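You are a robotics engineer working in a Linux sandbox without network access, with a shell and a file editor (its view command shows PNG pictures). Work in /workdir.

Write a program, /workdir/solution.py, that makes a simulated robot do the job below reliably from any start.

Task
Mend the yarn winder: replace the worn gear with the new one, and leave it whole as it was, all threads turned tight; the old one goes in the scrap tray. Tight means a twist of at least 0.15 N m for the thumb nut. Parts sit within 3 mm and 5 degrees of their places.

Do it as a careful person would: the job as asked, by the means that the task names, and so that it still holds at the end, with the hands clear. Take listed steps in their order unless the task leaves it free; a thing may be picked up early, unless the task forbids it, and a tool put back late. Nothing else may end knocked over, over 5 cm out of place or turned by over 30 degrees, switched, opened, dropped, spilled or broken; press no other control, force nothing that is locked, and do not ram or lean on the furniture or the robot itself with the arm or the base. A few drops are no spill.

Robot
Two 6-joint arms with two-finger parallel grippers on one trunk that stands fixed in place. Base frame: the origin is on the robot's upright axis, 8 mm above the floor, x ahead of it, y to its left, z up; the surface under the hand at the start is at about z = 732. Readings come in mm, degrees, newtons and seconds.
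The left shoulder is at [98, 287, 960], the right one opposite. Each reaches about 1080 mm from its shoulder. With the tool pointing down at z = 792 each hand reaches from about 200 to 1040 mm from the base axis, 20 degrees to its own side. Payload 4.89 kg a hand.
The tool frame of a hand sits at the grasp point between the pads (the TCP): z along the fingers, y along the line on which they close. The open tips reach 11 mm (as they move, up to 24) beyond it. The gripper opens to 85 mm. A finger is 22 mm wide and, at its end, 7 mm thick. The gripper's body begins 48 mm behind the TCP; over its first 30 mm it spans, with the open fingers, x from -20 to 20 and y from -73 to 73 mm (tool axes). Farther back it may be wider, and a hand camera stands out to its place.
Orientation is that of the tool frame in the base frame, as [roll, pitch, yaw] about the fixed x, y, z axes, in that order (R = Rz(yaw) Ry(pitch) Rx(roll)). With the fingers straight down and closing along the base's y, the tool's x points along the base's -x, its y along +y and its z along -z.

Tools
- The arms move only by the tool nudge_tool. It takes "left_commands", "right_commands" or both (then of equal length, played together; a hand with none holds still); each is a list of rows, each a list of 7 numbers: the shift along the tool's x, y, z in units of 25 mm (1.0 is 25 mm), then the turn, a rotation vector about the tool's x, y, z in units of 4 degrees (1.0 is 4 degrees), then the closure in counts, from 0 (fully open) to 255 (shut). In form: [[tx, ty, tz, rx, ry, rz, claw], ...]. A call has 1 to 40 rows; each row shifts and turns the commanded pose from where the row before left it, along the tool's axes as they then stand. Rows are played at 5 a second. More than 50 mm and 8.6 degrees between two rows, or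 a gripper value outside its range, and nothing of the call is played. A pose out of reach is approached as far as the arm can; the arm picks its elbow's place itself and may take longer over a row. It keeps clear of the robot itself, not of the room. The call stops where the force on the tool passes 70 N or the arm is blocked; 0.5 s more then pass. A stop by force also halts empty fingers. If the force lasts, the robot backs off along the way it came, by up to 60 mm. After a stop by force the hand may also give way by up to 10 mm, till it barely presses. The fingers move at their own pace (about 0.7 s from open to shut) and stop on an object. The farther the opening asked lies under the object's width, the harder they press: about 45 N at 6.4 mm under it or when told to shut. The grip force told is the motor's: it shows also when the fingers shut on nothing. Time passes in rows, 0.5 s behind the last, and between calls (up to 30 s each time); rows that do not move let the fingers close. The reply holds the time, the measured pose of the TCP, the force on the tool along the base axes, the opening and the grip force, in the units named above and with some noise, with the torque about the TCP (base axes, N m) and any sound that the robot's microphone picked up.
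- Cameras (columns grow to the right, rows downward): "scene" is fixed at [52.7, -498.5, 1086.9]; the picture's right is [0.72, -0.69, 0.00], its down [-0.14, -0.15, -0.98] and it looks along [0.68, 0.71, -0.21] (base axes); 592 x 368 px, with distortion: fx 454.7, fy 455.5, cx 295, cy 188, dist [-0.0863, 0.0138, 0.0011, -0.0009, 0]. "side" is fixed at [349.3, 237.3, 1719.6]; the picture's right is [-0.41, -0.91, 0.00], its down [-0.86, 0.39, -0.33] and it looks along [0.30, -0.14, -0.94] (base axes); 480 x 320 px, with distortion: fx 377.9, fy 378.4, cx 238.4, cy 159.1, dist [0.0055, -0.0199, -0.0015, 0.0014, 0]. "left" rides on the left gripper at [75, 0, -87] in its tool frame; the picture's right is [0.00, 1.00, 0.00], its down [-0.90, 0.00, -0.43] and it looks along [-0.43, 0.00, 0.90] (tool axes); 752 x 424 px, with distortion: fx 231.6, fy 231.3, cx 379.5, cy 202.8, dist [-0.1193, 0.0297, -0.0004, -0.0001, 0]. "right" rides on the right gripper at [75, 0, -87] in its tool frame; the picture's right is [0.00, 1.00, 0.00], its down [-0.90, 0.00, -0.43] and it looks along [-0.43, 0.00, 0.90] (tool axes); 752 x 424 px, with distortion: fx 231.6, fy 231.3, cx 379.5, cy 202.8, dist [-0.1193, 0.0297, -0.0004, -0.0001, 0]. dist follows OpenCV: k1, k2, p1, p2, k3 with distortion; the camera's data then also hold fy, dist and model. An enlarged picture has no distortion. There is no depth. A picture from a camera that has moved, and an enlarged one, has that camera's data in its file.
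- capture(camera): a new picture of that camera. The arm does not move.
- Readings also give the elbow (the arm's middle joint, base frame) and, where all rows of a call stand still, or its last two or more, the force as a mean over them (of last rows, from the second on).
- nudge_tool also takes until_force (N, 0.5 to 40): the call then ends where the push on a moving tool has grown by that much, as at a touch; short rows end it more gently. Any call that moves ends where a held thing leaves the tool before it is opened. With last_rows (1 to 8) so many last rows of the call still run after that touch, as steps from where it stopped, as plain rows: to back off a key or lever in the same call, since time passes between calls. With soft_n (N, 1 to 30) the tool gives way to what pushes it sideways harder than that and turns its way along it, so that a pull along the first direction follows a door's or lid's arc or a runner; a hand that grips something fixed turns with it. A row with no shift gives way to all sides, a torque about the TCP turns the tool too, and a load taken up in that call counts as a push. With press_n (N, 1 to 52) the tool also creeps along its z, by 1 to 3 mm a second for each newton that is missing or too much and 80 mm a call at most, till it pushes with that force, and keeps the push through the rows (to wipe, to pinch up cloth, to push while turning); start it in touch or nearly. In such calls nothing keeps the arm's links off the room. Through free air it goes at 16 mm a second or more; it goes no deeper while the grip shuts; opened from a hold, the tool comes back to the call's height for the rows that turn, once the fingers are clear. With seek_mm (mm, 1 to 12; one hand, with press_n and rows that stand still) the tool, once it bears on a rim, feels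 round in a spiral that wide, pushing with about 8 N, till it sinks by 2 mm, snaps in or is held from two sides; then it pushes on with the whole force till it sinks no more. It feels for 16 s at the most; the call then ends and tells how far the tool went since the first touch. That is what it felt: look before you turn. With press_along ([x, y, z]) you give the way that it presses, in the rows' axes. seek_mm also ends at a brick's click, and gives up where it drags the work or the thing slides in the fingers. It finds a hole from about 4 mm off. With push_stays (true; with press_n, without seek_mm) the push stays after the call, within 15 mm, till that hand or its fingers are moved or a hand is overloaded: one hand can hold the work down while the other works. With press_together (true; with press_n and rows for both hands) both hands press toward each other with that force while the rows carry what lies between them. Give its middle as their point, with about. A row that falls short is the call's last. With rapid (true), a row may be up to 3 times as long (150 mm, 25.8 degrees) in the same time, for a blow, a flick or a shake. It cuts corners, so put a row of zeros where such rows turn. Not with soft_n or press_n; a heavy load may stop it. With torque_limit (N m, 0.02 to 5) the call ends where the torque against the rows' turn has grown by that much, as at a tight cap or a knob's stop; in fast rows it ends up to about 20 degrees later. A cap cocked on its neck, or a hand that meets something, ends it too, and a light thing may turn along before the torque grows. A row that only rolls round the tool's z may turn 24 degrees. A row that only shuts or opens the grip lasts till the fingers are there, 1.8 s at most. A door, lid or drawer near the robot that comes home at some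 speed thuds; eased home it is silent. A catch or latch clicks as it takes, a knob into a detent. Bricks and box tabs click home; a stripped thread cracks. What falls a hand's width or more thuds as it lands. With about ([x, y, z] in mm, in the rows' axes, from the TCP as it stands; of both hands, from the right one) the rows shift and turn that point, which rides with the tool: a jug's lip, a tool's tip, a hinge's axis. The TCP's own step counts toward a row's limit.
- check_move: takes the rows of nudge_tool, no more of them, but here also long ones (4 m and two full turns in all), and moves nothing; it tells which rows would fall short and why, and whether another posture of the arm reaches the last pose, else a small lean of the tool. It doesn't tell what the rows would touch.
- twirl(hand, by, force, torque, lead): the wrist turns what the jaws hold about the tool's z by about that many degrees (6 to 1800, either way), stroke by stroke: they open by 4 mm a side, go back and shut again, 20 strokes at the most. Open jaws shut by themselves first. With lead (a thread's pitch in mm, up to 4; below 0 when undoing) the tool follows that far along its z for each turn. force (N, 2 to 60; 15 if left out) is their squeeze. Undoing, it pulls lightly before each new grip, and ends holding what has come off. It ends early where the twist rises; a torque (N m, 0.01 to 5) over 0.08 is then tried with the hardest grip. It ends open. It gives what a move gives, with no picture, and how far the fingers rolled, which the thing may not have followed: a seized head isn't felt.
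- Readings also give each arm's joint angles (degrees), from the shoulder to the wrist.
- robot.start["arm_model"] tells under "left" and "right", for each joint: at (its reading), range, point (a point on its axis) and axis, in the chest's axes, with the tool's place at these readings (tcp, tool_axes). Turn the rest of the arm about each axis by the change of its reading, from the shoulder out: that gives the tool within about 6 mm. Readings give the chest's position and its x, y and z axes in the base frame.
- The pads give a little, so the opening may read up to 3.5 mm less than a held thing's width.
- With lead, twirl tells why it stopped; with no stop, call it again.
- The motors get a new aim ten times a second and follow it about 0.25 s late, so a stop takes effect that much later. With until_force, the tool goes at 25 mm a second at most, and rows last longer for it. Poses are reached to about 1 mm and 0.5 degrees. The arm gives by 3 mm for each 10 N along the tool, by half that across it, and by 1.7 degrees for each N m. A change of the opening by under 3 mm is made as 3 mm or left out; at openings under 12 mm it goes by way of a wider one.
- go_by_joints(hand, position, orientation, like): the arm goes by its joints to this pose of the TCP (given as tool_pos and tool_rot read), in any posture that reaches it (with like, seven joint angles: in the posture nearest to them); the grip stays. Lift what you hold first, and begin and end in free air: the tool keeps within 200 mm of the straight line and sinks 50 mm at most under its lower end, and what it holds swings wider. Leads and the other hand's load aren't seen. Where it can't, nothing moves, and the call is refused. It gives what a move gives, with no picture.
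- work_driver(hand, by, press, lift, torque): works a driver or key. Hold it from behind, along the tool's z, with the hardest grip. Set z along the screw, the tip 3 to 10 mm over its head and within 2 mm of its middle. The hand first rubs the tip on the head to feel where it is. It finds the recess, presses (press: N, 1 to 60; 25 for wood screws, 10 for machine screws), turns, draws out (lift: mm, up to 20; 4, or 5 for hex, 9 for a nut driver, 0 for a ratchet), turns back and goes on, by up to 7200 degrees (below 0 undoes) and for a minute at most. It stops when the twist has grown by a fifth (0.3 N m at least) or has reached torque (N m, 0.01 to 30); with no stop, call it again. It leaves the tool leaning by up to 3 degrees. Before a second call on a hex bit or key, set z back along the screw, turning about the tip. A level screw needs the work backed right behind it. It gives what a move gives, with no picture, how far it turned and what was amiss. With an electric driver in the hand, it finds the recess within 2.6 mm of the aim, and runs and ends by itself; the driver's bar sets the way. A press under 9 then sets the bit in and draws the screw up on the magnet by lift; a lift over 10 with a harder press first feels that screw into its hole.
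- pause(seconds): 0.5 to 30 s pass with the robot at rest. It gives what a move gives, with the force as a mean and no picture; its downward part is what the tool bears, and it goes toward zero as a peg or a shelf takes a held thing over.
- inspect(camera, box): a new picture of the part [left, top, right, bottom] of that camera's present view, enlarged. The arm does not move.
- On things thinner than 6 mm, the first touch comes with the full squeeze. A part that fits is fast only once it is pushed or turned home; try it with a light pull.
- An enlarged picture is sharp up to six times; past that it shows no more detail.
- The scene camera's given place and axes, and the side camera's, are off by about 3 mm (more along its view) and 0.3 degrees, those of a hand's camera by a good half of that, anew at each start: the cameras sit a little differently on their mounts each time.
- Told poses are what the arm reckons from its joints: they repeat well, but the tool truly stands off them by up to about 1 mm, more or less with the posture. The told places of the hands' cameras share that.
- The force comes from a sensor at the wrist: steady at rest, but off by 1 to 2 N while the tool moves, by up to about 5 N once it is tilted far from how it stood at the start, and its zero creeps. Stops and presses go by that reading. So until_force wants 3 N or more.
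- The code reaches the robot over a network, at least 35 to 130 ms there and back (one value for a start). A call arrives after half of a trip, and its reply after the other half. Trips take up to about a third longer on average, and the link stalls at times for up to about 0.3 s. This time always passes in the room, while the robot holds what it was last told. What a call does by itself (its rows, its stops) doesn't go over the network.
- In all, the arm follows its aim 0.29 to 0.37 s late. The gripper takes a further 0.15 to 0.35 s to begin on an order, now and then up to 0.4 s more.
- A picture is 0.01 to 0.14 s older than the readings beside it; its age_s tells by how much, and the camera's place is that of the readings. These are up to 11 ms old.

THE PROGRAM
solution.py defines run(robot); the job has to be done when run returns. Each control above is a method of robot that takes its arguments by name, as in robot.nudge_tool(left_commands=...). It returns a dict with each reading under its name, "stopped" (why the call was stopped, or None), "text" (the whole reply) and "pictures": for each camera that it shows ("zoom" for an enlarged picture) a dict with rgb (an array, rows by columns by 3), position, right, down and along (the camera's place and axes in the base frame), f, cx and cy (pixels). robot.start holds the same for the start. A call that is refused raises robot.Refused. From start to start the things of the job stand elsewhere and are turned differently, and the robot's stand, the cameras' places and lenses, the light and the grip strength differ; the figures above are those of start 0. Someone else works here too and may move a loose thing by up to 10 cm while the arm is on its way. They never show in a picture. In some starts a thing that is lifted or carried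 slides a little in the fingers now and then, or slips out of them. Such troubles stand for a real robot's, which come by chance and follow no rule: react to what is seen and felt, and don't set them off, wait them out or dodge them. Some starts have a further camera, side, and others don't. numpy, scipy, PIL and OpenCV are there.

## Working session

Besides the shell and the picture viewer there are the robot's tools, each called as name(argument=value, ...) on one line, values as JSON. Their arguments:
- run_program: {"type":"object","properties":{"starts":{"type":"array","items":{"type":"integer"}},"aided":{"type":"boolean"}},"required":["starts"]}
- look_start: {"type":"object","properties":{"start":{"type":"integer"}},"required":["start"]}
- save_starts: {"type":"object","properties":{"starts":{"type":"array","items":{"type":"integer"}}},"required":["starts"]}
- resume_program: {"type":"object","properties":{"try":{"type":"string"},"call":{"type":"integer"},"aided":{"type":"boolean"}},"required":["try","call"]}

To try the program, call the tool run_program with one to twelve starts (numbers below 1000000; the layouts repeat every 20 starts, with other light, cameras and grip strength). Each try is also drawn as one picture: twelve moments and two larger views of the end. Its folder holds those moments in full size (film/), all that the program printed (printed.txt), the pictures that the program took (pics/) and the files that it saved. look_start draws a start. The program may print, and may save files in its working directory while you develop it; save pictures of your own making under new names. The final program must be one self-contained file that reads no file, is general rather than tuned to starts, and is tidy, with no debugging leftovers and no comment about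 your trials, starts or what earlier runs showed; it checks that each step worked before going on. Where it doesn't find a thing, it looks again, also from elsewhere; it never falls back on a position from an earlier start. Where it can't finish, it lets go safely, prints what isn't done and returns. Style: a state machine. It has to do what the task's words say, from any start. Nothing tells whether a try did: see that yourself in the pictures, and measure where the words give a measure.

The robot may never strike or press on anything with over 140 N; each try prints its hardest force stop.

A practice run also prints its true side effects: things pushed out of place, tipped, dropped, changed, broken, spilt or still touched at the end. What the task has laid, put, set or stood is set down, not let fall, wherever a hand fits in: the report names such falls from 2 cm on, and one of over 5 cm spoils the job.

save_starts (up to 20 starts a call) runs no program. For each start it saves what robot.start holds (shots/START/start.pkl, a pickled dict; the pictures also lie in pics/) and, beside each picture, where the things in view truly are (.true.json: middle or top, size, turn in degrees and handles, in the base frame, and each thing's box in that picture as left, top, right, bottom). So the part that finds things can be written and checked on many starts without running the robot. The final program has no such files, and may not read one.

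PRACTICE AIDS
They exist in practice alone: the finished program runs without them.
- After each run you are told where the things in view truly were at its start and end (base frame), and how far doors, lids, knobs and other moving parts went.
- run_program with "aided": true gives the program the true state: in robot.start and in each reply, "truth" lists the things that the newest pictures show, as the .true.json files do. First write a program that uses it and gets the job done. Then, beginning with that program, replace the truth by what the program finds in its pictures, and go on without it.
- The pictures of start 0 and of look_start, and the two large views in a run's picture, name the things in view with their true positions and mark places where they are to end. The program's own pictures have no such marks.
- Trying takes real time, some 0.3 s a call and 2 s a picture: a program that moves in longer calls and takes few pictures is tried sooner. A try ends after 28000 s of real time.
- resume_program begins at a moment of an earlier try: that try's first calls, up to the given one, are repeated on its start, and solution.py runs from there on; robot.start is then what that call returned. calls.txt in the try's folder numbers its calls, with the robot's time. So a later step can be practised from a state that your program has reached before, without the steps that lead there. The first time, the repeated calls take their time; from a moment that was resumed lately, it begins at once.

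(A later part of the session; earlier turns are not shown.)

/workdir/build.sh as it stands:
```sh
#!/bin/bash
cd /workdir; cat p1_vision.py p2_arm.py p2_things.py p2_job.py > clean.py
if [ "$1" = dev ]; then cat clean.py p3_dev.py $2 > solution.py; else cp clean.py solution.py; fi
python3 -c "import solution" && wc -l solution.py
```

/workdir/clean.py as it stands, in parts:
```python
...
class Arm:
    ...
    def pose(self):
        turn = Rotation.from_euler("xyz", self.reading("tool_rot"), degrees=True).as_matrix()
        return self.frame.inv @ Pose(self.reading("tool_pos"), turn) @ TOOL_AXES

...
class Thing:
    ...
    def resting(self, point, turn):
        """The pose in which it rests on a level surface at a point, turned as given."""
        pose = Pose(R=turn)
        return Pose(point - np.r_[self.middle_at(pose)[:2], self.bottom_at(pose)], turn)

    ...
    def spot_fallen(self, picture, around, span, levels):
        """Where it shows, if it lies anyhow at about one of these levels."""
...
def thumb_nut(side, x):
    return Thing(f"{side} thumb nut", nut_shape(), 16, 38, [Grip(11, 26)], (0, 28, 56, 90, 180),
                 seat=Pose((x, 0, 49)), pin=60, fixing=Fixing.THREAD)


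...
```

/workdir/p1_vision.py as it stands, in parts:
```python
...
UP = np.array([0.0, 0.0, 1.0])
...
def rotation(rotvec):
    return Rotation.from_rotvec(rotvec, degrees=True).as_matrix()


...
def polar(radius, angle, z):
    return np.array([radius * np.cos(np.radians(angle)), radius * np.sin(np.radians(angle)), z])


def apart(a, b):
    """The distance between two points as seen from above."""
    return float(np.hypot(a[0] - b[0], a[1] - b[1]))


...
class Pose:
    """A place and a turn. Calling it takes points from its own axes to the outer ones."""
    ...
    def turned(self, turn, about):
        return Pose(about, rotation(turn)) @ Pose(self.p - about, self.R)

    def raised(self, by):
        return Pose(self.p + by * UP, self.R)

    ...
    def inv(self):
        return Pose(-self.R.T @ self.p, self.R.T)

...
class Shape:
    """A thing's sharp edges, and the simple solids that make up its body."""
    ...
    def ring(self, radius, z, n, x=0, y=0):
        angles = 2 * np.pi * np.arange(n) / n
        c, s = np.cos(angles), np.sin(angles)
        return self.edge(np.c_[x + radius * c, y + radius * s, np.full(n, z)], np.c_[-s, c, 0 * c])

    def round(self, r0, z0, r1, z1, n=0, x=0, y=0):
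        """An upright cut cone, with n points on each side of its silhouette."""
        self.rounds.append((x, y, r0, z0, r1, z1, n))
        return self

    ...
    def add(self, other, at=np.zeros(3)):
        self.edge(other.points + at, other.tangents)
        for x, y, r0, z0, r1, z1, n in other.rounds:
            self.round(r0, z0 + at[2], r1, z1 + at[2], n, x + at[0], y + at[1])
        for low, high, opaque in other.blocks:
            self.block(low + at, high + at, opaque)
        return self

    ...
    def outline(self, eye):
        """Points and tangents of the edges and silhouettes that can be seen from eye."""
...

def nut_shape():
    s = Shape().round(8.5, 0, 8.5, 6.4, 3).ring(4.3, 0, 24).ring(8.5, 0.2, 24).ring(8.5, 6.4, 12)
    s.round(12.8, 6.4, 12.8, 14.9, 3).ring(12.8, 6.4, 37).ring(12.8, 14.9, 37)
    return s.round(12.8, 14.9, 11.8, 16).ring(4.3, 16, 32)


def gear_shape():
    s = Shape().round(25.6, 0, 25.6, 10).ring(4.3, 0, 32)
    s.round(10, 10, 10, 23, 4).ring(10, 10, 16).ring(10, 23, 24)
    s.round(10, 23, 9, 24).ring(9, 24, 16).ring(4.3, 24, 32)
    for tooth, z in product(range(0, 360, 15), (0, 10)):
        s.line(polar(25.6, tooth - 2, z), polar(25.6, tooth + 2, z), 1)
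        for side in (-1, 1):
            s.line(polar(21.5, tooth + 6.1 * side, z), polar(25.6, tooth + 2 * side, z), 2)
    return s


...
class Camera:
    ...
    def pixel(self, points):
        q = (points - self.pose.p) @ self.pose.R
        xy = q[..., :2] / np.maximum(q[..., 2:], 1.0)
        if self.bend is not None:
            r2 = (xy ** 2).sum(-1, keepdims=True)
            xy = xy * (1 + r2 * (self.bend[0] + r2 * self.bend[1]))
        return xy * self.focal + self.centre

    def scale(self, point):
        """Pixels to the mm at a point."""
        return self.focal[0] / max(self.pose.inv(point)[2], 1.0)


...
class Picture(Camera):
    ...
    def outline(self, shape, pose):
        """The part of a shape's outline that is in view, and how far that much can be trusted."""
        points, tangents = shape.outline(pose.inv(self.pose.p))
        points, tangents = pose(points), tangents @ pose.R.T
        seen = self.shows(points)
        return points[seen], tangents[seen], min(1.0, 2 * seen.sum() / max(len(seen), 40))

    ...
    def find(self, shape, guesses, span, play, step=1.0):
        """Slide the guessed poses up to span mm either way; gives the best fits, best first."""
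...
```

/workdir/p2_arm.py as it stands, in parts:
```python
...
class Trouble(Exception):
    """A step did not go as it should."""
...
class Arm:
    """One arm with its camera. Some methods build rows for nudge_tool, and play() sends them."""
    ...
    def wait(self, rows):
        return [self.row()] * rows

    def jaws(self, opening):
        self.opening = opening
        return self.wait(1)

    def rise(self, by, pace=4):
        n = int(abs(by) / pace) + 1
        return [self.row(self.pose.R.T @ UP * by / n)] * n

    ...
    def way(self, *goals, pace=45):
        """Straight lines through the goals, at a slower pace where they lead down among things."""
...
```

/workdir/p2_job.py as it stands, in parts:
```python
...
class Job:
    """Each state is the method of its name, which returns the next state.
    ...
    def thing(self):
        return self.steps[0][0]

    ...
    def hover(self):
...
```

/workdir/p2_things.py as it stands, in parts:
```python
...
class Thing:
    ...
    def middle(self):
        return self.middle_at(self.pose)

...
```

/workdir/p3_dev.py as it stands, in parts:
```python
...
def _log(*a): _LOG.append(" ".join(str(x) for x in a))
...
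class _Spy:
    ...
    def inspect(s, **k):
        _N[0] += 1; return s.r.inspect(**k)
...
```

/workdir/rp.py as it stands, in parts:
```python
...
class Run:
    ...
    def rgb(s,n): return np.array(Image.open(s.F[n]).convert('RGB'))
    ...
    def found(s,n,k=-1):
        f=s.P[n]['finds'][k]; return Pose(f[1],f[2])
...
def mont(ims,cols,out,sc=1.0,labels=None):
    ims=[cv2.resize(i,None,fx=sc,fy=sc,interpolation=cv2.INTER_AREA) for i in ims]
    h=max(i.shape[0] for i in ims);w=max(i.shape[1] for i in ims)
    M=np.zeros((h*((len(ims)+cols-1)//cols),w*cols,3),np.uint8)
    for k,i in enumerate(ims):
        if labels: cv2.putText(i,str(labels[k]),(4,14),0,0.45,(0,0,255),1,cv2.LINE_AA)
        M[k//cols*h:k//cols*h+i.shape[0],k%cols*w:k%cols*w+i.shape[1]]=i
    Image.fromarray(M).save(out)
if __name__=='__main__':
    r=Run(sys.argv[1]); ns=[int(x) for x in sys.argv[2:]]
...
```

View /workdir/pics/v.png

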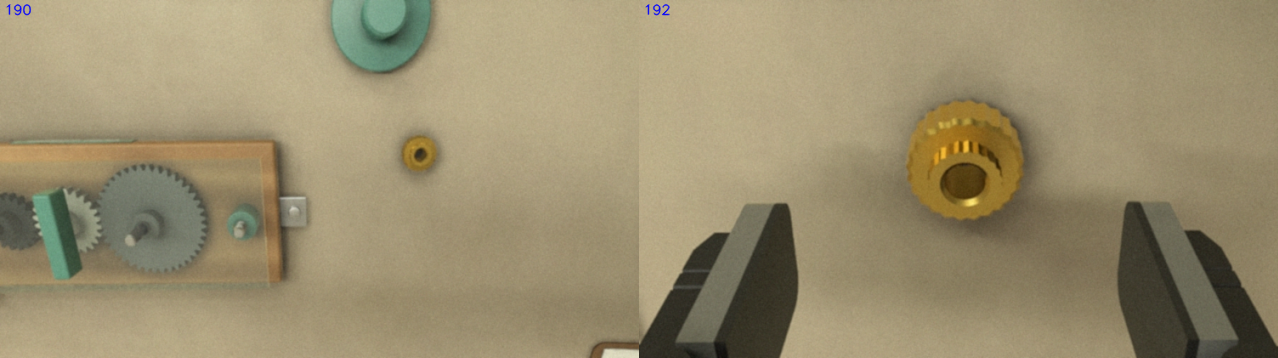

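```bash
cd /workdir && cat > g1.py <<'E'
from rp import *
r=Run('013_start16')
pic=r.pic(192)
nut=thumb_nut('left',-125); nut.pose=Pose((-258,-44,0))
g=nut.resting(np.array([-258,-44,0.]),rotation((180,0,0)))
fits=pic.find(nut.shape,[g],20,(4,4,0,0,0,0))
print([(f.pose.p.round(2),round(f.score,2),round(f.evidence,2)) for f in fits])
p=fits[0].pose
def crop(im,pose=None,S=4):
    c=pic.pixel(p((0,0,8))); x0,y0=int(c[0])-95,int(c[1])-95
    im=cv2.resize(im[y0:y0+190,x0:x0+190],None,fx=S,fy=S,interpolation=cv2.INTER_CUBIC)
    if pose is not None:
        P,T,_=pic.outline(nut.shape,pose)
        for u,v in pic.pixel(P): cv2.circle(im,(int((u-x0+.5)*S),int((v-y0+.5)*S)),2,(0,0,255),-1)
    return im
mont([crop(r.rgb(192)),crop(r.rgb(192),p)],2,'pics/v.png',0.9)
print(pic.scale(p.p), pic.pose.p)
E
python3 g1.py
```

```text
[(array([-258.75,  -43.3 ,   16.  ]), np.float64(0.47), np.float64(5.26))]
5.543889651732233 [-257.60011833 -120.34655489  147.3426736 ]
```

View /workdir/pics/v.png

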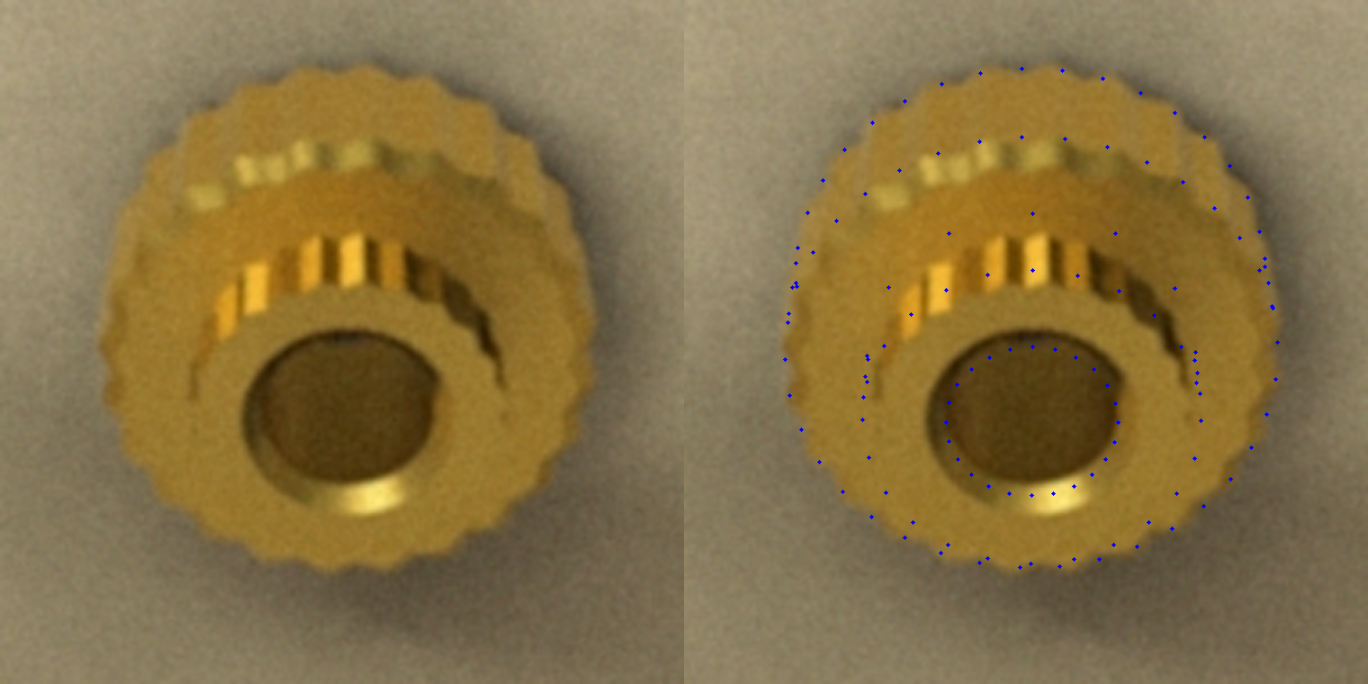

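```bash
cd /workdir && grep -n "LOOK  right thumb" -A4 runs/013_start16/log.txt | head -40; ls runs/013_start16; grep -n "" runs/013_start16/log.txt | sed -n 275,340p | cut -c1-190
```

```text
45:LOOK  right thumb nut ASIDE t48
46-     #31 r t50 n8 (124.7 -0.2 107.7|-0.1 -0.1 -0.1) w60.5 F [-0.1, -0.1, -0.1] T 0.02  
47-     @32 find pts106 g1 span20 cpu0.0 (124.7 0.2 49.0|0.0 0.0 0.0) score 0.80 other 0.00
48-GRASP  right thumb nut ASIDE t50
49-     #33 r t52 n2 (124.9 -0.2 92.5|0.1 0.3 0.4) w38.5 F [-0.5, 0.0, 0.3] T 0.01  
--
79:LOOK  right thumb nut ASIDE t143
80-     #55 r t144 n4 (285.1 -29.9 58.4|0.3 0.2 -19.8) w59.5 F [-0.3, 0.2, -0.2] T -0.01  
81-     @56 find pts106 g1 span20 cpu0.0 (284.7 -30.1 0.6|0.0 0.0 0.0) score 0.82 other 0.00
82-NEXT_STEP  right thumb nut ASIDE t144
83-LOOK  hand wheel ASIDE t144
calls.txt
film
film.png
log.txt
pics
pics.pkl
printed.txt
solution.py
275:     #180 l t393 n1 (-210.5 -29.0 27.8|0.2 0.2 -0.1) w38.5 F [-0.1, -0.6, 0.2] T 0.03  
276:     #181 l t394 n1 (-209.8 -28.1 28.8|-0.2 0.4 0.4) w38.5 F [-0.5, -0.8, -0.1] T 0.02  
277:     #182 l t395 n1 (-209.9 -28.1 27.7|-0.0 -0.3 -0.1) w38.5 F [-0.4, -0.9, 0.0] T 0.01  
278:     #183 l t396 n1 (-211.1 -27.6 27.8|-0.0 -0.3 -0.1) w25.9 F [-0.3, -0.8, 0.3] T 0.01  
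279:DRAW_OFF  left thumb nut MOUNT t396
280:CARRY  left thumb nut MOUNT t396
281:     #184 l t398 n9 (-184.0 -18.8 123.5|-0.1 -0.1 -0.1) w0.0 F [-0.4, -0.1, -0.1] T 0.01  stopped in row 6 (left hand): the held thing left the tool
282:  !!TROUBLE Trouble('stopped in row 6 (left hand): the held thing left the tool; the commanded pose is now the measured one')
283:RECOVER  left thumb nut MOUNT t398
284:     #185 l t399 n3 (-183.8 -18.9 123.6|0.0 -0.2 -0.1) w0.0 F [-0.2, -0.1, 0.1] T 0.02  
285:LET_GO  left thumb nut MOUNT t399
286:     #186 l t401 n3 (-183.8 -18.7 147.9|-0.0 -0.3 -0.1) w38.1 F [-0.3, -0.5, -0.8] T 0.0  
287:LOOK  left thumb nut MOUNT t401
288:     #187 l t404 n13 (-183.0 -19.9 57.7|-0.1 -0.0 -59.7) w59.8 F [-0.3, -0.9, 0.1] T 0.02  
289:     @188 find pts106 g1 span20 cpu0.0 (-168.8 -3.1 -0.1|0.0 0.0 0.0) score 0.33 other 0.00
290:SEARCH  left thumb nut MOUNT t404
291:     #189 l t408 n12 (-182.8 -20.0 300.1|0.2 0.2 -0.6) w84.7 F [-0.6, -0.4, -0.9] T -0.01  
292:     @190 find pts106 g1 span115 cpu0.2 (-257.8 -43.5 -0.0|0.0 0.0 0.0) score 0.87 other 0.47
293:LOOK  left thumb nut MOUNT t408
294:     #191 l t410 n8 (-257.1 -44.6 57.7|-0.1 0.0 0.2) w59.8 F [-0.5, -0.5, 0.1] T 0.02  
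295:     @192 find pts106 g1 span20 cpu0.0 (-258.9 -45.4 -0.1|0.0 0.0 0.0) score 0.43 other 0.00
296:SEARCH  left thumb nut MOUNT t410
297:     #193 l t413 n7 (-258.3 -43.2 300.4|-0.1 0.0 0.2) w84.7 F [-0.3, -0.7, -0.9] T 0.0  
298:     @194 find pts106 g1 span115 cpu0.2 (-258.2 -43.8 -0.1|0.0 0.0 0.0) score 0.87 other 0.54
299:LOOK  left thumb nut MOUNT t413
300:     #195 l t415 n7 (-258.0 -43.4 57.6|0.0 -0.2 -0.3) w59.8 F [-0.6, -0.6, 0.1] T 0.02  
301:     @196 find pts106 g1 span20 cpu0.0 (-258.9 -44.9 -0.1|0.0 0.0 0.0) score 0.42 other 0.00
302:SEARCH  left thumb nut MOUNT t415
303:     #197 l t417 n7 (-257.5 -44.2 300.4|0.0 0.0 0.2) w84.7 F [-0.2, -0.7, -0.7] T 0.0  
304:     @198 find pts106 g1 span115 cpu0.2 (-257.7 -43.5 -0.0|0.0 0.0 0.0) score 0.88 other 0.55
305:LOOK  left thumb nut MOUNT t417
306:     #199 l t420 n7 (-257.8 -43.8 57.7|0.2 0.2 -0.3) w59.8 F [0.2, -0.7, -0.1] T 0.01  
307:     @200 find pts106 g1 span20 cpu0.0 (-258.8 -45.4 -0.1|0.0 0.0 0.0) score 0.42 other 0.00
308:SEARCH  left thumb nut MOUNT t420
309:     #201 l t422 n7 (-257.9 -42.5 300.2|-0.3 -0.1 0.3) w84.7 F [-0.5, -0.4, -0.5] T 0.0  
310:     @202 find pts106 g1 span115 cpu0.2 (-258.2 -43.8 -0.0|0.0 0.0 0.0) score 0.88 other 0.56
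311:LOOK  left thumb nut MOUNT t422
312:     #203 l t424 n7 (-258.4 -43.2 57.5|0.0 0.2 -0.2) w59.8 F [-0.3, -0.1, -0.2] T 0.02  
313:     @204 find pts106 g1 span20 cpu0.0 (-259.1 -45.3 -0.1|0.0 0.0 0.0) score 0.43 other 0.00
314:SEARCH  left thumb nut MOUNT t424
315:     #205 l t427 n7 (-259.1 -44.3 300.6|0.0 0.2 -0.2) w84.7 F [-0.2, -0.5, -0.3] T 0.0  
316:     @206 find pts106 g1 span115 cpu0.2 (-258.4 -43.6 -0.0|0.0 0.0 0.0) score 0.88 other 0.55
317:LOOK  left thumb nut MOUNT t427
318:     #207 l t429 n7 (-256.7 -43.7 57.9|-0.1 -0.3 0.3) w59.8 F [-0.2, -0.5, 0.3] T 0.02  
319:     @208 find pts106 g1 span20 cpu0.0 (-258.8 -45.2 -0.1|0.0 0.0 0.0) score 0.42 other 0.00
320:SEARCH  left thumb nut MOUNT t429
321:     #209 l t431 n7 (-258.3 -44.1 299.9|0.1 -0.1 -0.3) w84.7 F [-0.1, -0.6, -0.6] T -0.01  
322:     @210 find pts106 g1 span115 cpu0.2 (-258.0 -43.4 -0.0|0.0 0.0 0.0) score 0.88 other 0.55
323:LOOK  left thumb nut MOUNT t431
324:     #211 l t434 n7 (-259.0 -42.8 57.4|-0.0 0.2 0.2) w59.8 F [0.0, -0.7, 0.0] T 0.03  
325:     @212 find pts106 g1 span20 cpu0.0 (-258.9 -45.0 -0.1|0.0 0.0 0.0) score 0.43 other 0.00
326:SEARCH  left thumb nut MOUNT t434
327:     #213 l t436 n7 (-258.4 -43.9 300.6|-0.0 0.1 0.2) w84.7 F [0.0, -0.5, -0.4] T 0.0  
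328:     @214 find pts106 g1 span115 cpu0.2 (-258.2 -43.7 -0.0|0.0 0.0 0.0) score 0.88 other 0.55
329:LOOK  left thumb nut MOUNT t436
330:     #215 l t438 n7 (-257.1 -43.9 57.6|0.2 -0.1 -0.3) w59.8 F [-0.4, -0.5, 0.4] T 0.02  
331:     @216 find pts106 g1 span20 cpu0.0 (-258.9 -45.3 -0.1|0.0 0.0 0.0) score 0.43 other 0.00
332:SEARCH  left thumb nut MOUNT t438
333:     #217 l t441 n7 (-258.8 -42.8 299.8|0.2 -0.1 -0.3) w84.7 F [-0.1, -0.6, -0.6] T 0.0  
334:     @218 find pts106 g1 span115 cpu0.2 (-258.4 -43.5 -0.0|0.0 0.0 0.0) score 0.88 other 0.54
335:LOOK  left thumb nut MOUNT t441
336:     #219 l t443 n7 (-258.5 -45.0 58.5|-0.2 -0.0 0.2) w59.8 F [-0.5, -0.7, 0.4] T 0.01  
337:     @220 find pts106 g1 span20 cpu0.0 (-258.8 -45.2 -0.1|0.0 0.0 0.0) score 0.43 other 0.00
338:SEARCH  left thumb nut MOUNT t443
339:     #221 l t445 n7 (-258.2 -43.1 299.3|-0.2 -0.0 0.2) w84.7 F [0.0, -0.9, -0.6] T 0.0  
340:     @222 find pts106 g1 span115 cpu0.2 (-258.2 -43.6 -0.0|0.0 0.0 0.0) score 0.88 other 0.54
```

```bash
cd /workdir && cat >> rp.py <<'E'
def crop(r,n,shape,pose,ctr,R=95,S=4,draw_=True):
    pic=r.pic(n); im=r.rgb(n)
    c=pic.pixel(np.array(ctr,float)); x0,y0=int(c[0])-R,int(c[1])-R
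    im=cv2.copyMakeBorder(im,300,300,300,300,cv2.BORDER_CONSTANT)
    im=cv2.resize(im[y0+300:y0+300+2*R,x0+300:x0+300+2*R],None,fx=S,fy=S,interpolation=cv2.INTER_CUBIC)
    if draw_:
        P,T,_=pic.outline(shape,pose)
        for u,v in pic.pixel(P): cv2.circle(im,(int((u-x0+.5)*S),int((v-y0+.5)*S)),2,(0,0,255),-1)
    return im
E
python3 - <<'E'
import re
s=open('/workdir/rp.py').read()
i=s.index("if __name__"); j=s.index("def crop")
s=s[:i]+s[j:]+s[i:j]
open('/workdir/rp.py','w').write(s)
E
cat > g2.py <<'E'
from rp import *
r=Run('013_start16')
nut=thumb_nut('left',-125)
ims=[]
for n in (56,32):
    p=r.found(n)
    ims+=[crop(r,n,nut.shape,p,p((0,0,8)),draw_=False),crop(r,n,nut.shape,p,p((0,0,8)))]
mont(ims,2,'pics/v.png',0.65)
E
python3 g2.py
```

```text
(no output)
```

View /workdir/pics/v.png

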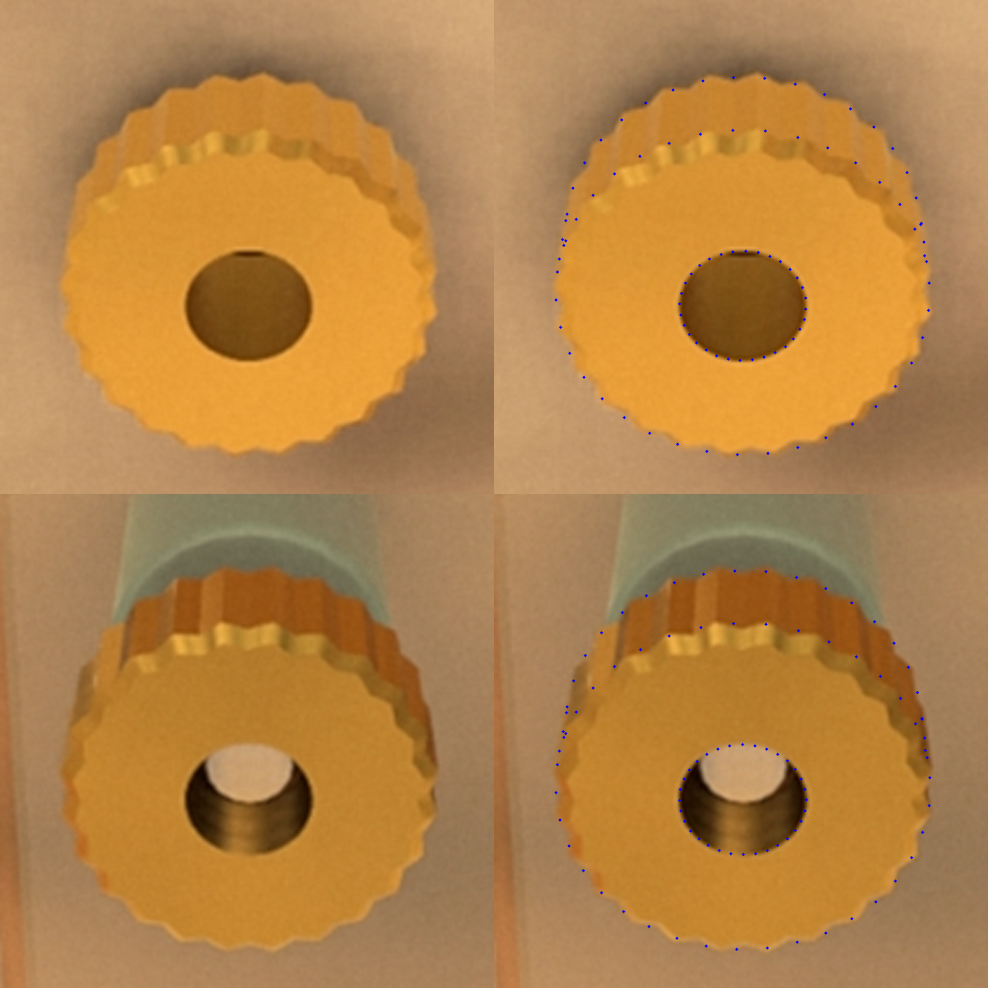

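```bash
cd /workdir && cat > g3.py <<'E'
from rp import *
import time
r=Run('013_start16')
def ns(rc=7.8,rb=5.2,zk=6.9):
    s = Shape().round(rc, 0, rc, 6, 3).ring(rb, 0, 32).ring(rc, 0.1, 24).ring(rc, 6, 24)
    s.round(11.9,6,12.8,zk).round(12.8, zk, 12.8, 14.9, 3).ring(12.8, zk, 37).ring(12.8, 14.9, 37)
    return s.round(12.8, 14.9, 11.8, 16).ring(4.3, 16, 32)
nut=thumb_nut('left',-125); nut.shape=ns()
ims=[]
for n,at in ((192,(-258,-44,0)),(196,(-258,-44,0)),(200,(-258,-44,0)),(56,(284.7,-30,0)),(32,(125,0,49))):
    pic=r.pic(n); nut.pose=Pose(at)
    for tilt in (0,180):
        g=nut.resting(np.array(at,float),rotation((tilt,0,0)))
        f=pic.find(nut.shape,[g],20,(4,4,1,0,0,0))[0]
        print(n,tilt,f.pose.p.round(2),round(f.score,2),round(f.evidence,2))
        if n==192: ims.append(crop(r,n,nut.shape,f.pose,f.pose((0,0,8))))
    print('   ',[(round(f.pose.tilt),round(f.score,2),round(f.evidence,2)) for f in nut.spot_fallen(pic,np.array(at),20,[at[2]])])
mont(ims,2,'pics/v.png',0.8)
E
python3 g3.py | sed 's/np.float64//g'
```

```text
192 0 [-2.5892e+02 -4.5510e+01 -7.0000e-02] 0.43 4.18
192 180 [-258.71  -43.24   16.18] 0.58 6.83
    [(179, (0.59), (6.87)), (9, (0.59), (5.81)), (11, (0.56), (5.5))]
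196 0 [-2.5895e+02 -4.5030e+01 -8.0000e-02] 0.42 4.04
196 180 [-258.71  -42.83   16.19] 0.57 6.63
    [(179, (0.57), (6.66)), (11, (0.53), (5.32))]
200 0 [-2.5879e+02 -4.5520e+01 -8.0000e-02] 0.42 4.03
200 180 [-258.58  -43.29   16.19] 0.58 6.81
    [(179, (0.58), (6.84)), (10, (0.58), (5.68)), (10, (0.57), (5.59))]
56 0 [ 2.8477e+02 -2.9870e+01  1.2000e-01] 0.81 7.9
56 180 [285.72 -27.83  16.12] 0.26 3.11
    [(1, (0.82), (7.97)), (1, (0.82), (7.94)), (9, (0.67), (6.44)), (22, (0.55), (5.2))]
32 0 [1.2466e+02 5.0000e-02 4.9120e+01] 0.8 7.76
32 180 [125.08   2.46  65.15] 0.23 2.7
    [(1, (0.8), (7.76)), (1, (0.8), (7.75)), (10, (0.61), (5.95))]
```

View /workdir/pics/v.png

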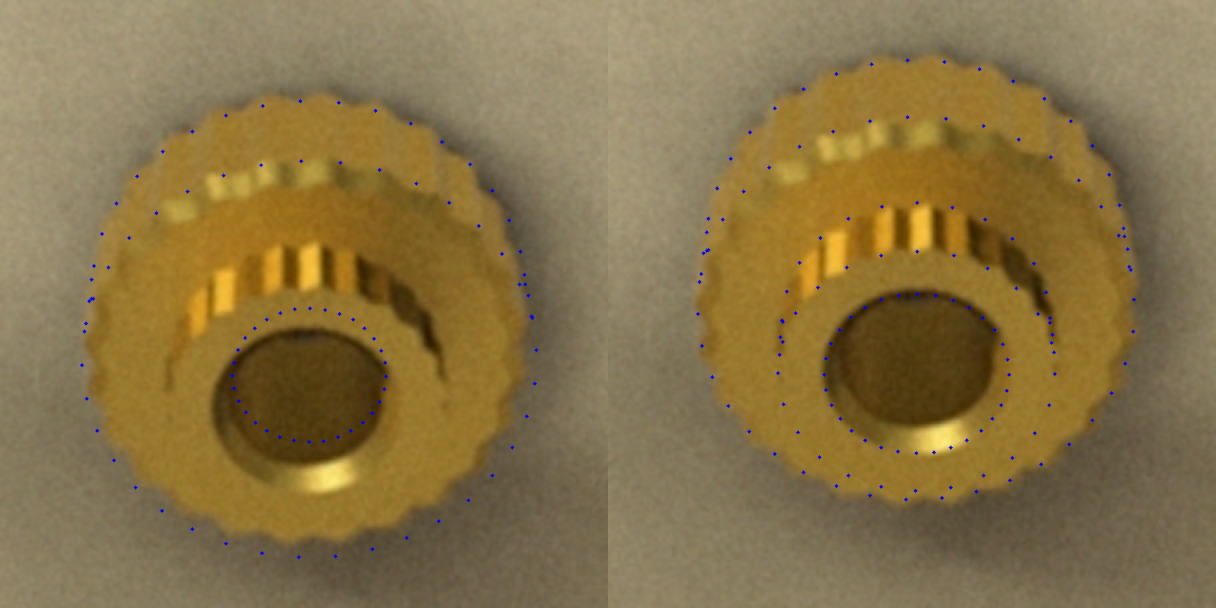

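```bash
cd /workdir && python3 - <<'E'
s=open('p1_vision.py').read()
a=s.index("def nut_shape"); b=s.index("def gear_shape")
s=s[:a]+'''def nut_shape():
    s = Shape().round(7.8, 0, 7.8, 6, 3).ring(5.2, 0, 32).ring(7.8, 0.1, 24).ring(7.8, 6, 24)
    s.round(11.9, 6, 12.8, 6.9).round(12.8, 6.9, 12.8, 14.9, 3).ring(12.8, 6.9, 37)
    return s.round(12.8, 14.9, 11.8, 16).ring(12.8, 14.9, 37).ring(4.3, 16, 32)


'''+s[b:]
open('p1_vision.py','w').write(s)
E
./build.sh dev
```

```text
1456 solution.py
```

run_program(starts=[16,7,3,12])

```text
start 16: the program ran to its end; ended at 811 s after 349 calls; force stops 0; side effects: none; picture: runs/015_start16/film.png
truly, at the start (base frame, mm): large gear middle [634.0, -57.0, 769.0], turned -99.0 degrees; small gear middle [618.0, -163.0, 769.0], turned -99.0 degrees; new gear middle [610.0, 194.0, 751.0], turned 128.0 degrees; gear cover middle [626.0, -110.0, 796.0], turned -99.0 degrees; thumb nut middle [644.0, 14.0, 796.0], turned -99.0 degrees; thumb nut middle [607.0, -234.0, 796.0], turned -99.0 degrees; hand wheel middle [634.0, -57.0, 807.0], turned -99.0 degrees; winding cone middle [618.0, -163.0, 830.0], turned -99.0 degrees; worn gear middle [624.0, -120.0, 769.0], turned -99.0 degrees; scrap tray top [673.0, -400.0, 743.0], turned -99.0 degrees; scrap tray middle [673.0, -400.0, 750.0], turned -99.0 degrees
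truly, at the end (base frame, mm): large gear middle [634.0, -57.0, 769.0], turned -99.0 degrees; small gear middle [618.0, -163.0, 769.0], turned -99.0 degrees; new gear middle [624.0, -120.0, 769.0], turned 126.0 degrees; gear cover middle [625.0, -109.0, 796.0], turned -99.0 degrees; thumb nut middle [644.0, 14.0, 796.0], turned 133.0 degrees; thumb nut middle [607.0, -234.0, 796.0], turned 127.0 degrees; hand wheel middle [634.0, -57.0, 807.0], turned -99.0 degrees; winding cone middle [618.0, -163.0, 830.0], turned -99.0 degrees; worn gear middle [672.0, -400.0, 755.0], turned -103.0 degrees; scrap tray top [673.0, -400.0, 743.0], turned -99.0 degrees; scrap tray middle [673.0, -400.0, 750.0], turned -99.0 degrees
The winder is mended, and the worn gear is in the scrap tray.
t 810.8 calls 349

start 7: the program ran to its end; ended at 788 s after 350 calls; force stops 0; side effects: none; picture: runs/015_start7/film.png
truly, at the start (base frame, mm): large gear middle [750.0, 113.0, 763.0], turned -77.0 degrees; small gear middle [774.0, 8.0, 763.0], turned -77.0 degrees; new gear middle [655.0, 255.0, 745.0], turned -6.0 degrees; gear cover middle [762.0, 60.0, 790.0], turned -77.0 degrees; thumb nut middle [734.0, 182.0, 790.0], turned -77.0 degrees; thumb nut middle [790.0, -62.0, 790.0], turned -77.0 degrees; hand wheel middle [750.0, 113.0, 801.0], turned -77.0 degrees; winding cone middle [774.0, 8.0, 824.0], turned -77.0 degrees; worn gear middle [764.0, 51.0, 763.0], turned -77.0 degrees; scrap tray top [913.0, -193.0, 737.0], turned -77.0 degrees; scrap tray middle [913.0, -193.0, 744.0], turned -77.0 degrees
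truly, at the end (base frame, mm): large gear middle [750.0, 113.0, 763.0], turned -77.0 degrees; small gear middle [774.0, 8.0, 763.0], turned -77.0 degrees; new gear middle [765.0, 51.0, 763.0], turned -2.0 degrees; gear cover middle [762.0, 60.0, 790.0], turned -77.0 degrees; thumb nut middle [734.0, 182.0, 790.0], turned 20.0 degrees; thumb nut middle [790.0, -62.0, 790.0], turned 24.0 degrees; hand wheel middle [750.0, 113.0, 801.0], turned -77.0 degrees; winding cone middle [774.0, 8.0, 824.0], turned -84.0 degrees; worn gear middle [916.0, -192.0, 749.0], turned -78.0 degrees; scrap tray top [913.0, -193.0, 737.0], turned -77.0 degrees
right thumb nut, carry: stopped in row 4 (right hand): the held thing left the tool; the commanded pose is now the measured one
The winder is mended, and the worn gear is in the scrap tray.
t 788.3 calls 350

start 3: the program ran to its end; ended at 724 s after 339 calls; force stops 0; side effects: none; picture: runs/015_start3/film.png
truly, at the start (base frame, mm): large gear middle [664.0, 142.0, 774.0], turned -89.0 degrees; small gear middle [666.0, 34.0, 774.0], turned -89.0 degrees; new gear middle [759.0, 375.0, 756.0], turned -156.0 degrees; gear cover middle [665.0, 88.0, 800.0], turned -89.0 degrees; thumb nut middle [663.0, 213.0, 800.0], turned -89.0 degrees; thumb nut middle [668.0, -37.0, 800.0], turned -89.0 degrees; hand wheel middle [664.0, 142.0, 811.0], turned -89.0 degrees; winding cone middle [666.0, 34.0, 835.0], turned -89.0 degrees; worn gear middle [666.0, 78.0, 774.0], turned -89.0 degrees; scrap tray top [760.0, -191.0, 747.0], turned -89.0 degrees; scrap tray middle [760.0, -191.0, 754.0], turned -89.0 degrees
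truly, at the end (base frame, mm): large gear middle [664.0, 142.0, 774.0], turned -89.0 degrees; small gear middle [666.0, 34.0, 774.0], turned -89.0 degrees; new gear middle [666.0, 78.0, 774.0], turned -149.0 degrees; gear cover middle [665.0, 88.0, 800.0], turned -89.0 degrees; thumb nut middle [663.0, 213.0, 800.0], turned 143.0 degrees; thumb nut middle [668.0, -37.0, 800.0], turned 134.0 degrees; hand wheel middle [664.0, 142.0, 811.0], turned -89.0 degrees; winding cone middle [666.0, 34.0, 835.0], turned -89.0 degrees; worn gear middle [760.0, -190.0, 760.0], turned -90.0 degrees; scrap tray top [760.0, -191.0, 747.0], turned -89.0 degrees
The winder is mended, and the worn gear is in the scrap tray.
t 723.7 calls 339

start 12: the program ran to its end; ended at 748 s after 345 calls; force stops 0; side effects: none; picture: runs/015_start12/film.png
truly, at the start (base frame, mm): large gear middle [634.0, 166.0, 764.0], turned -88.0 degrees; small gear middle [638.0, 59.0, 764.0], turned -88.0 degrees; new gear middle [772.0, 140.0, 746.0], turned 20.0 degrees; gear cover middle [636.0, 113.0, 791.0], turned -88.0 degrees; thumb nut middle [631.0, 237.0, 791.0], turned -88.0 degrees; thumb nut middle [640.0, -12.0, 791.0], turned -88.0 degrees; hand wheel middle [634.0, 166.0, 802.0], turned -88.0 degrees; winding cone middle [638.0, 59.0, 826.0], turned -88.0 degrees; worn gear middle [636.0, 103.0, 764.0], turned -88.0 degrees; scrap tray top [736.0, -164.0, 738.0], turned -88.0 degrees; scrap tray middle [736.0, -164.0, 745.0], turned -88.0 degrees
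truly, at the end (base frame, mm): large gear middle [634.0, 166.0, 764.0], turned -88.0 degrees; small gear middle [638.0, 59.0, 764.0], turned -88.0 degrees; new gear middle [636.0, 102.0, 764.0], turned 18.0 degrees; gear cover middle [635.0, 112.0, 791.0], turned -88.0 degrees; thumb nut middle [631.0, 237.0, 791.0], turned 141.0 degrees; thumb nut middle [640.0, -12.0, 791.0], turned 138.0 degrees; hand wheel middle [634.0, 166.0, 802.0], turned -87.0 degrees; winding cone middle [638.0, 59.0, 826.0], turned -88.0 degrees; worn gear middle [736.0, -163.0, 750.0], turned -89.0 degrees; scrap tray top [736.0, -164.0, 738.0], turned -88.0 degrees
The winder is mended, and the worn gear is in the scrap tray.
t 748.0 calls 345
```

```bash
cd /workdir && cp p1_vision.py bak1.py && mkdir -p v2 && cp p1_vision.py p2_arm.py p2_things.py p2_job.py v2/ && rm bak1.py && python3 -c "
import json,glob
f=glob.glob('shots/0/pics/*right*.true.json')[0]
print(open(f).read()[:900])"
cat > p4_drop.py <<'E'

# ---- deliberate drops (development only)
import random as _rd
_P_DROP = {"winding cone": .3, "hand wheel": .35, "left thumb nut": .3, "right thumb nut": .3, "gear cover": .35, "worn gear": .6, "new gear": .8}
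_P_LEAN = 0.5
_DROPPED = set(); _PENDING = [None]; _TRUE = [[]]
def _insp(s, **k):
    _N[0] += 1; r = s.r.inspect(**k); _TRUE[0] = r.get("truth", []); return r
_Spy.inspect = _insp
_carry = Job.carry
def _carry2(s):
    if not _DROPPED: _rd.seed(int(np.asarray(s.robot.start["pictures"]["scene"]["rgb"]).sum()))
    key = (s.thing.name, s.aim)
    if key not in _DROPPED:
        _DROPPED.add(key)
        if _rd.random() < _P_DROP[s.thing.name]: _PENDING[0] = (_rd.uniform(0.1, 0.7), s.thing is not s.cover and _rd.random() < _P_LEAN)
    return _carry(s)
Job.carry = _carry2
_play3 = Arm.play
def _play4(s, rows, **g):
    if _PENDING[0] is not None:
        k = int(_PENDING[0][0] * len(rows)); lean = _PENDING[0][1]; _PENDING[0] = None
        c = 255 * (1 - min(85, s.width + 5) / 85)
        _log("  DROP at row", k, "lean", lean)
        if lean:
            _play3(s, rows[:k + 1]); q = s.pose
            _play3(s, s.way(q.raised(15), q.raised(15).turned(polar(_rd.uniform(25, 42), _rd.uniform(0, 360), 0), q.p)))
            try: _play3(s, s.jaws(min(85, s.width + 25)) + s.wait(3))
            finally: _play3(s, s.way(q.raised(45)) + s.jaws(0))
        else:
            rows = [r if i < k - 1 else r[:6] + [c] for i, r in enumerate(rows[:k + 2])]
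            try: _play3(s, rows + [[0, 0, 0, 0, 0, 0, c]])
            finally: _play3(s, s.rise(30, 15) + s.jaws(0))
        raise Trouble("drop")
    return _play3(s, rows, **g)
Arm.play = _play4
_search = Job.search; _SN = [0]
def _search2(s):
    if s.leads is None:
        _SN[0] = len(_PICS); _SN.append(s)
        _truth(s)
    return _search(s)
def _truth(s, fresh=True):
    out = []
    for t in (s.robot.r.capture(camera=s.arm.side).get("truth", []) if fresh else _TRUE[0]):
        if "centre" in t and t["name"] in s.thing.name:
            p = s.arm.frame.inv(t["centre"])
            if all(o is s.thing or o.pose is None or o.height != s.thing.height or apart(o.middle, p) > 8 for o in s.things):
                _log("  TRUTH", t["name"], p.round(1), "tilt", t.get("tilt"), "| believed", s.thing.middle.round(1), "tilt %.0f" % s.thing.pose.tilt); out.append(p)
                if not fresh and _PICS: _PICS[max(_PICS)]["truth"] = (s.thing.name, p, t.get("tilt"))
    return out
Job.search = _search2
_jlook = Job.look
def _jlook2(s):
    try: return _jlook(s)
    finally: _truth(s, False)
Job.look = _jlook2
_look = Arm.look
def _look2(s, point, span):
    if len(_SN) > 1 and _SN[-1].leads is not None and len(_PICS) - _SN[0] > 9:
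        _log("QUIT: search too long"); j = _SN.pop(); del _SN[1:]
        for p in _truth(j)[:1]:
            j.thing.pose = Pose(p - UP * j.thing.height / 2 + 15 * UP); j.hover(); _look(j.arm, p, j.thing.span * 1.3); _truth(j, False)
        raise SystemError("quit")
    return _look(s, point, span)
Arm.look = _look2
E
./build.sh dev p4_drop.py
```

```text
{"time_s": 0.0, "things": [{"name": "large gear", "centre": [641.0, 163.0, 762.0], "size": [79.0, 79.0, 24.0], "yaw": -89.0, "tilt": 0, "foot_top_z": [750.0, 774.0], "box": [500, 163, 531, 200]}, {"name": "small gear", "centre": [643.0, 55.0, 762.0], "size": [39.0, 39.0, 24.0], "yaw": -89.0, "tilt": 0, "foot_top_z": [750.0, 774.0]}, {"name": "new gear", "centre": [679.0, 336.0, 744.0], "size": [47.0, 47.0, 24.0], "yaw": 23.0, "tilt": 0, "foot_top_z": [732.0, 756.0], "box": [561, 184, 582, 204]}, {"name": "gear cover", "centre": [642.0, 109.0, 789.0], "size": [286.0, 96.0, 28.0], "yaw": -89.0, "tilt": 0, "foot_top_z": [775.0, 803.0], "box": [427, 160, 562, 208]}, {"name": "thumb nut", "centre": [639.0, 234.0, 789.0], "size": [26.0, 26.0, 16.0], "yaw": -89.0, "tilt": 0, "foot_top_z": [781.0, 797.0], "box": [547, 181, 561, 193]}, {"name": "thumb nut", "centre": [645.0, -16.0, 789.0], "size"
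1522 solution.py
```

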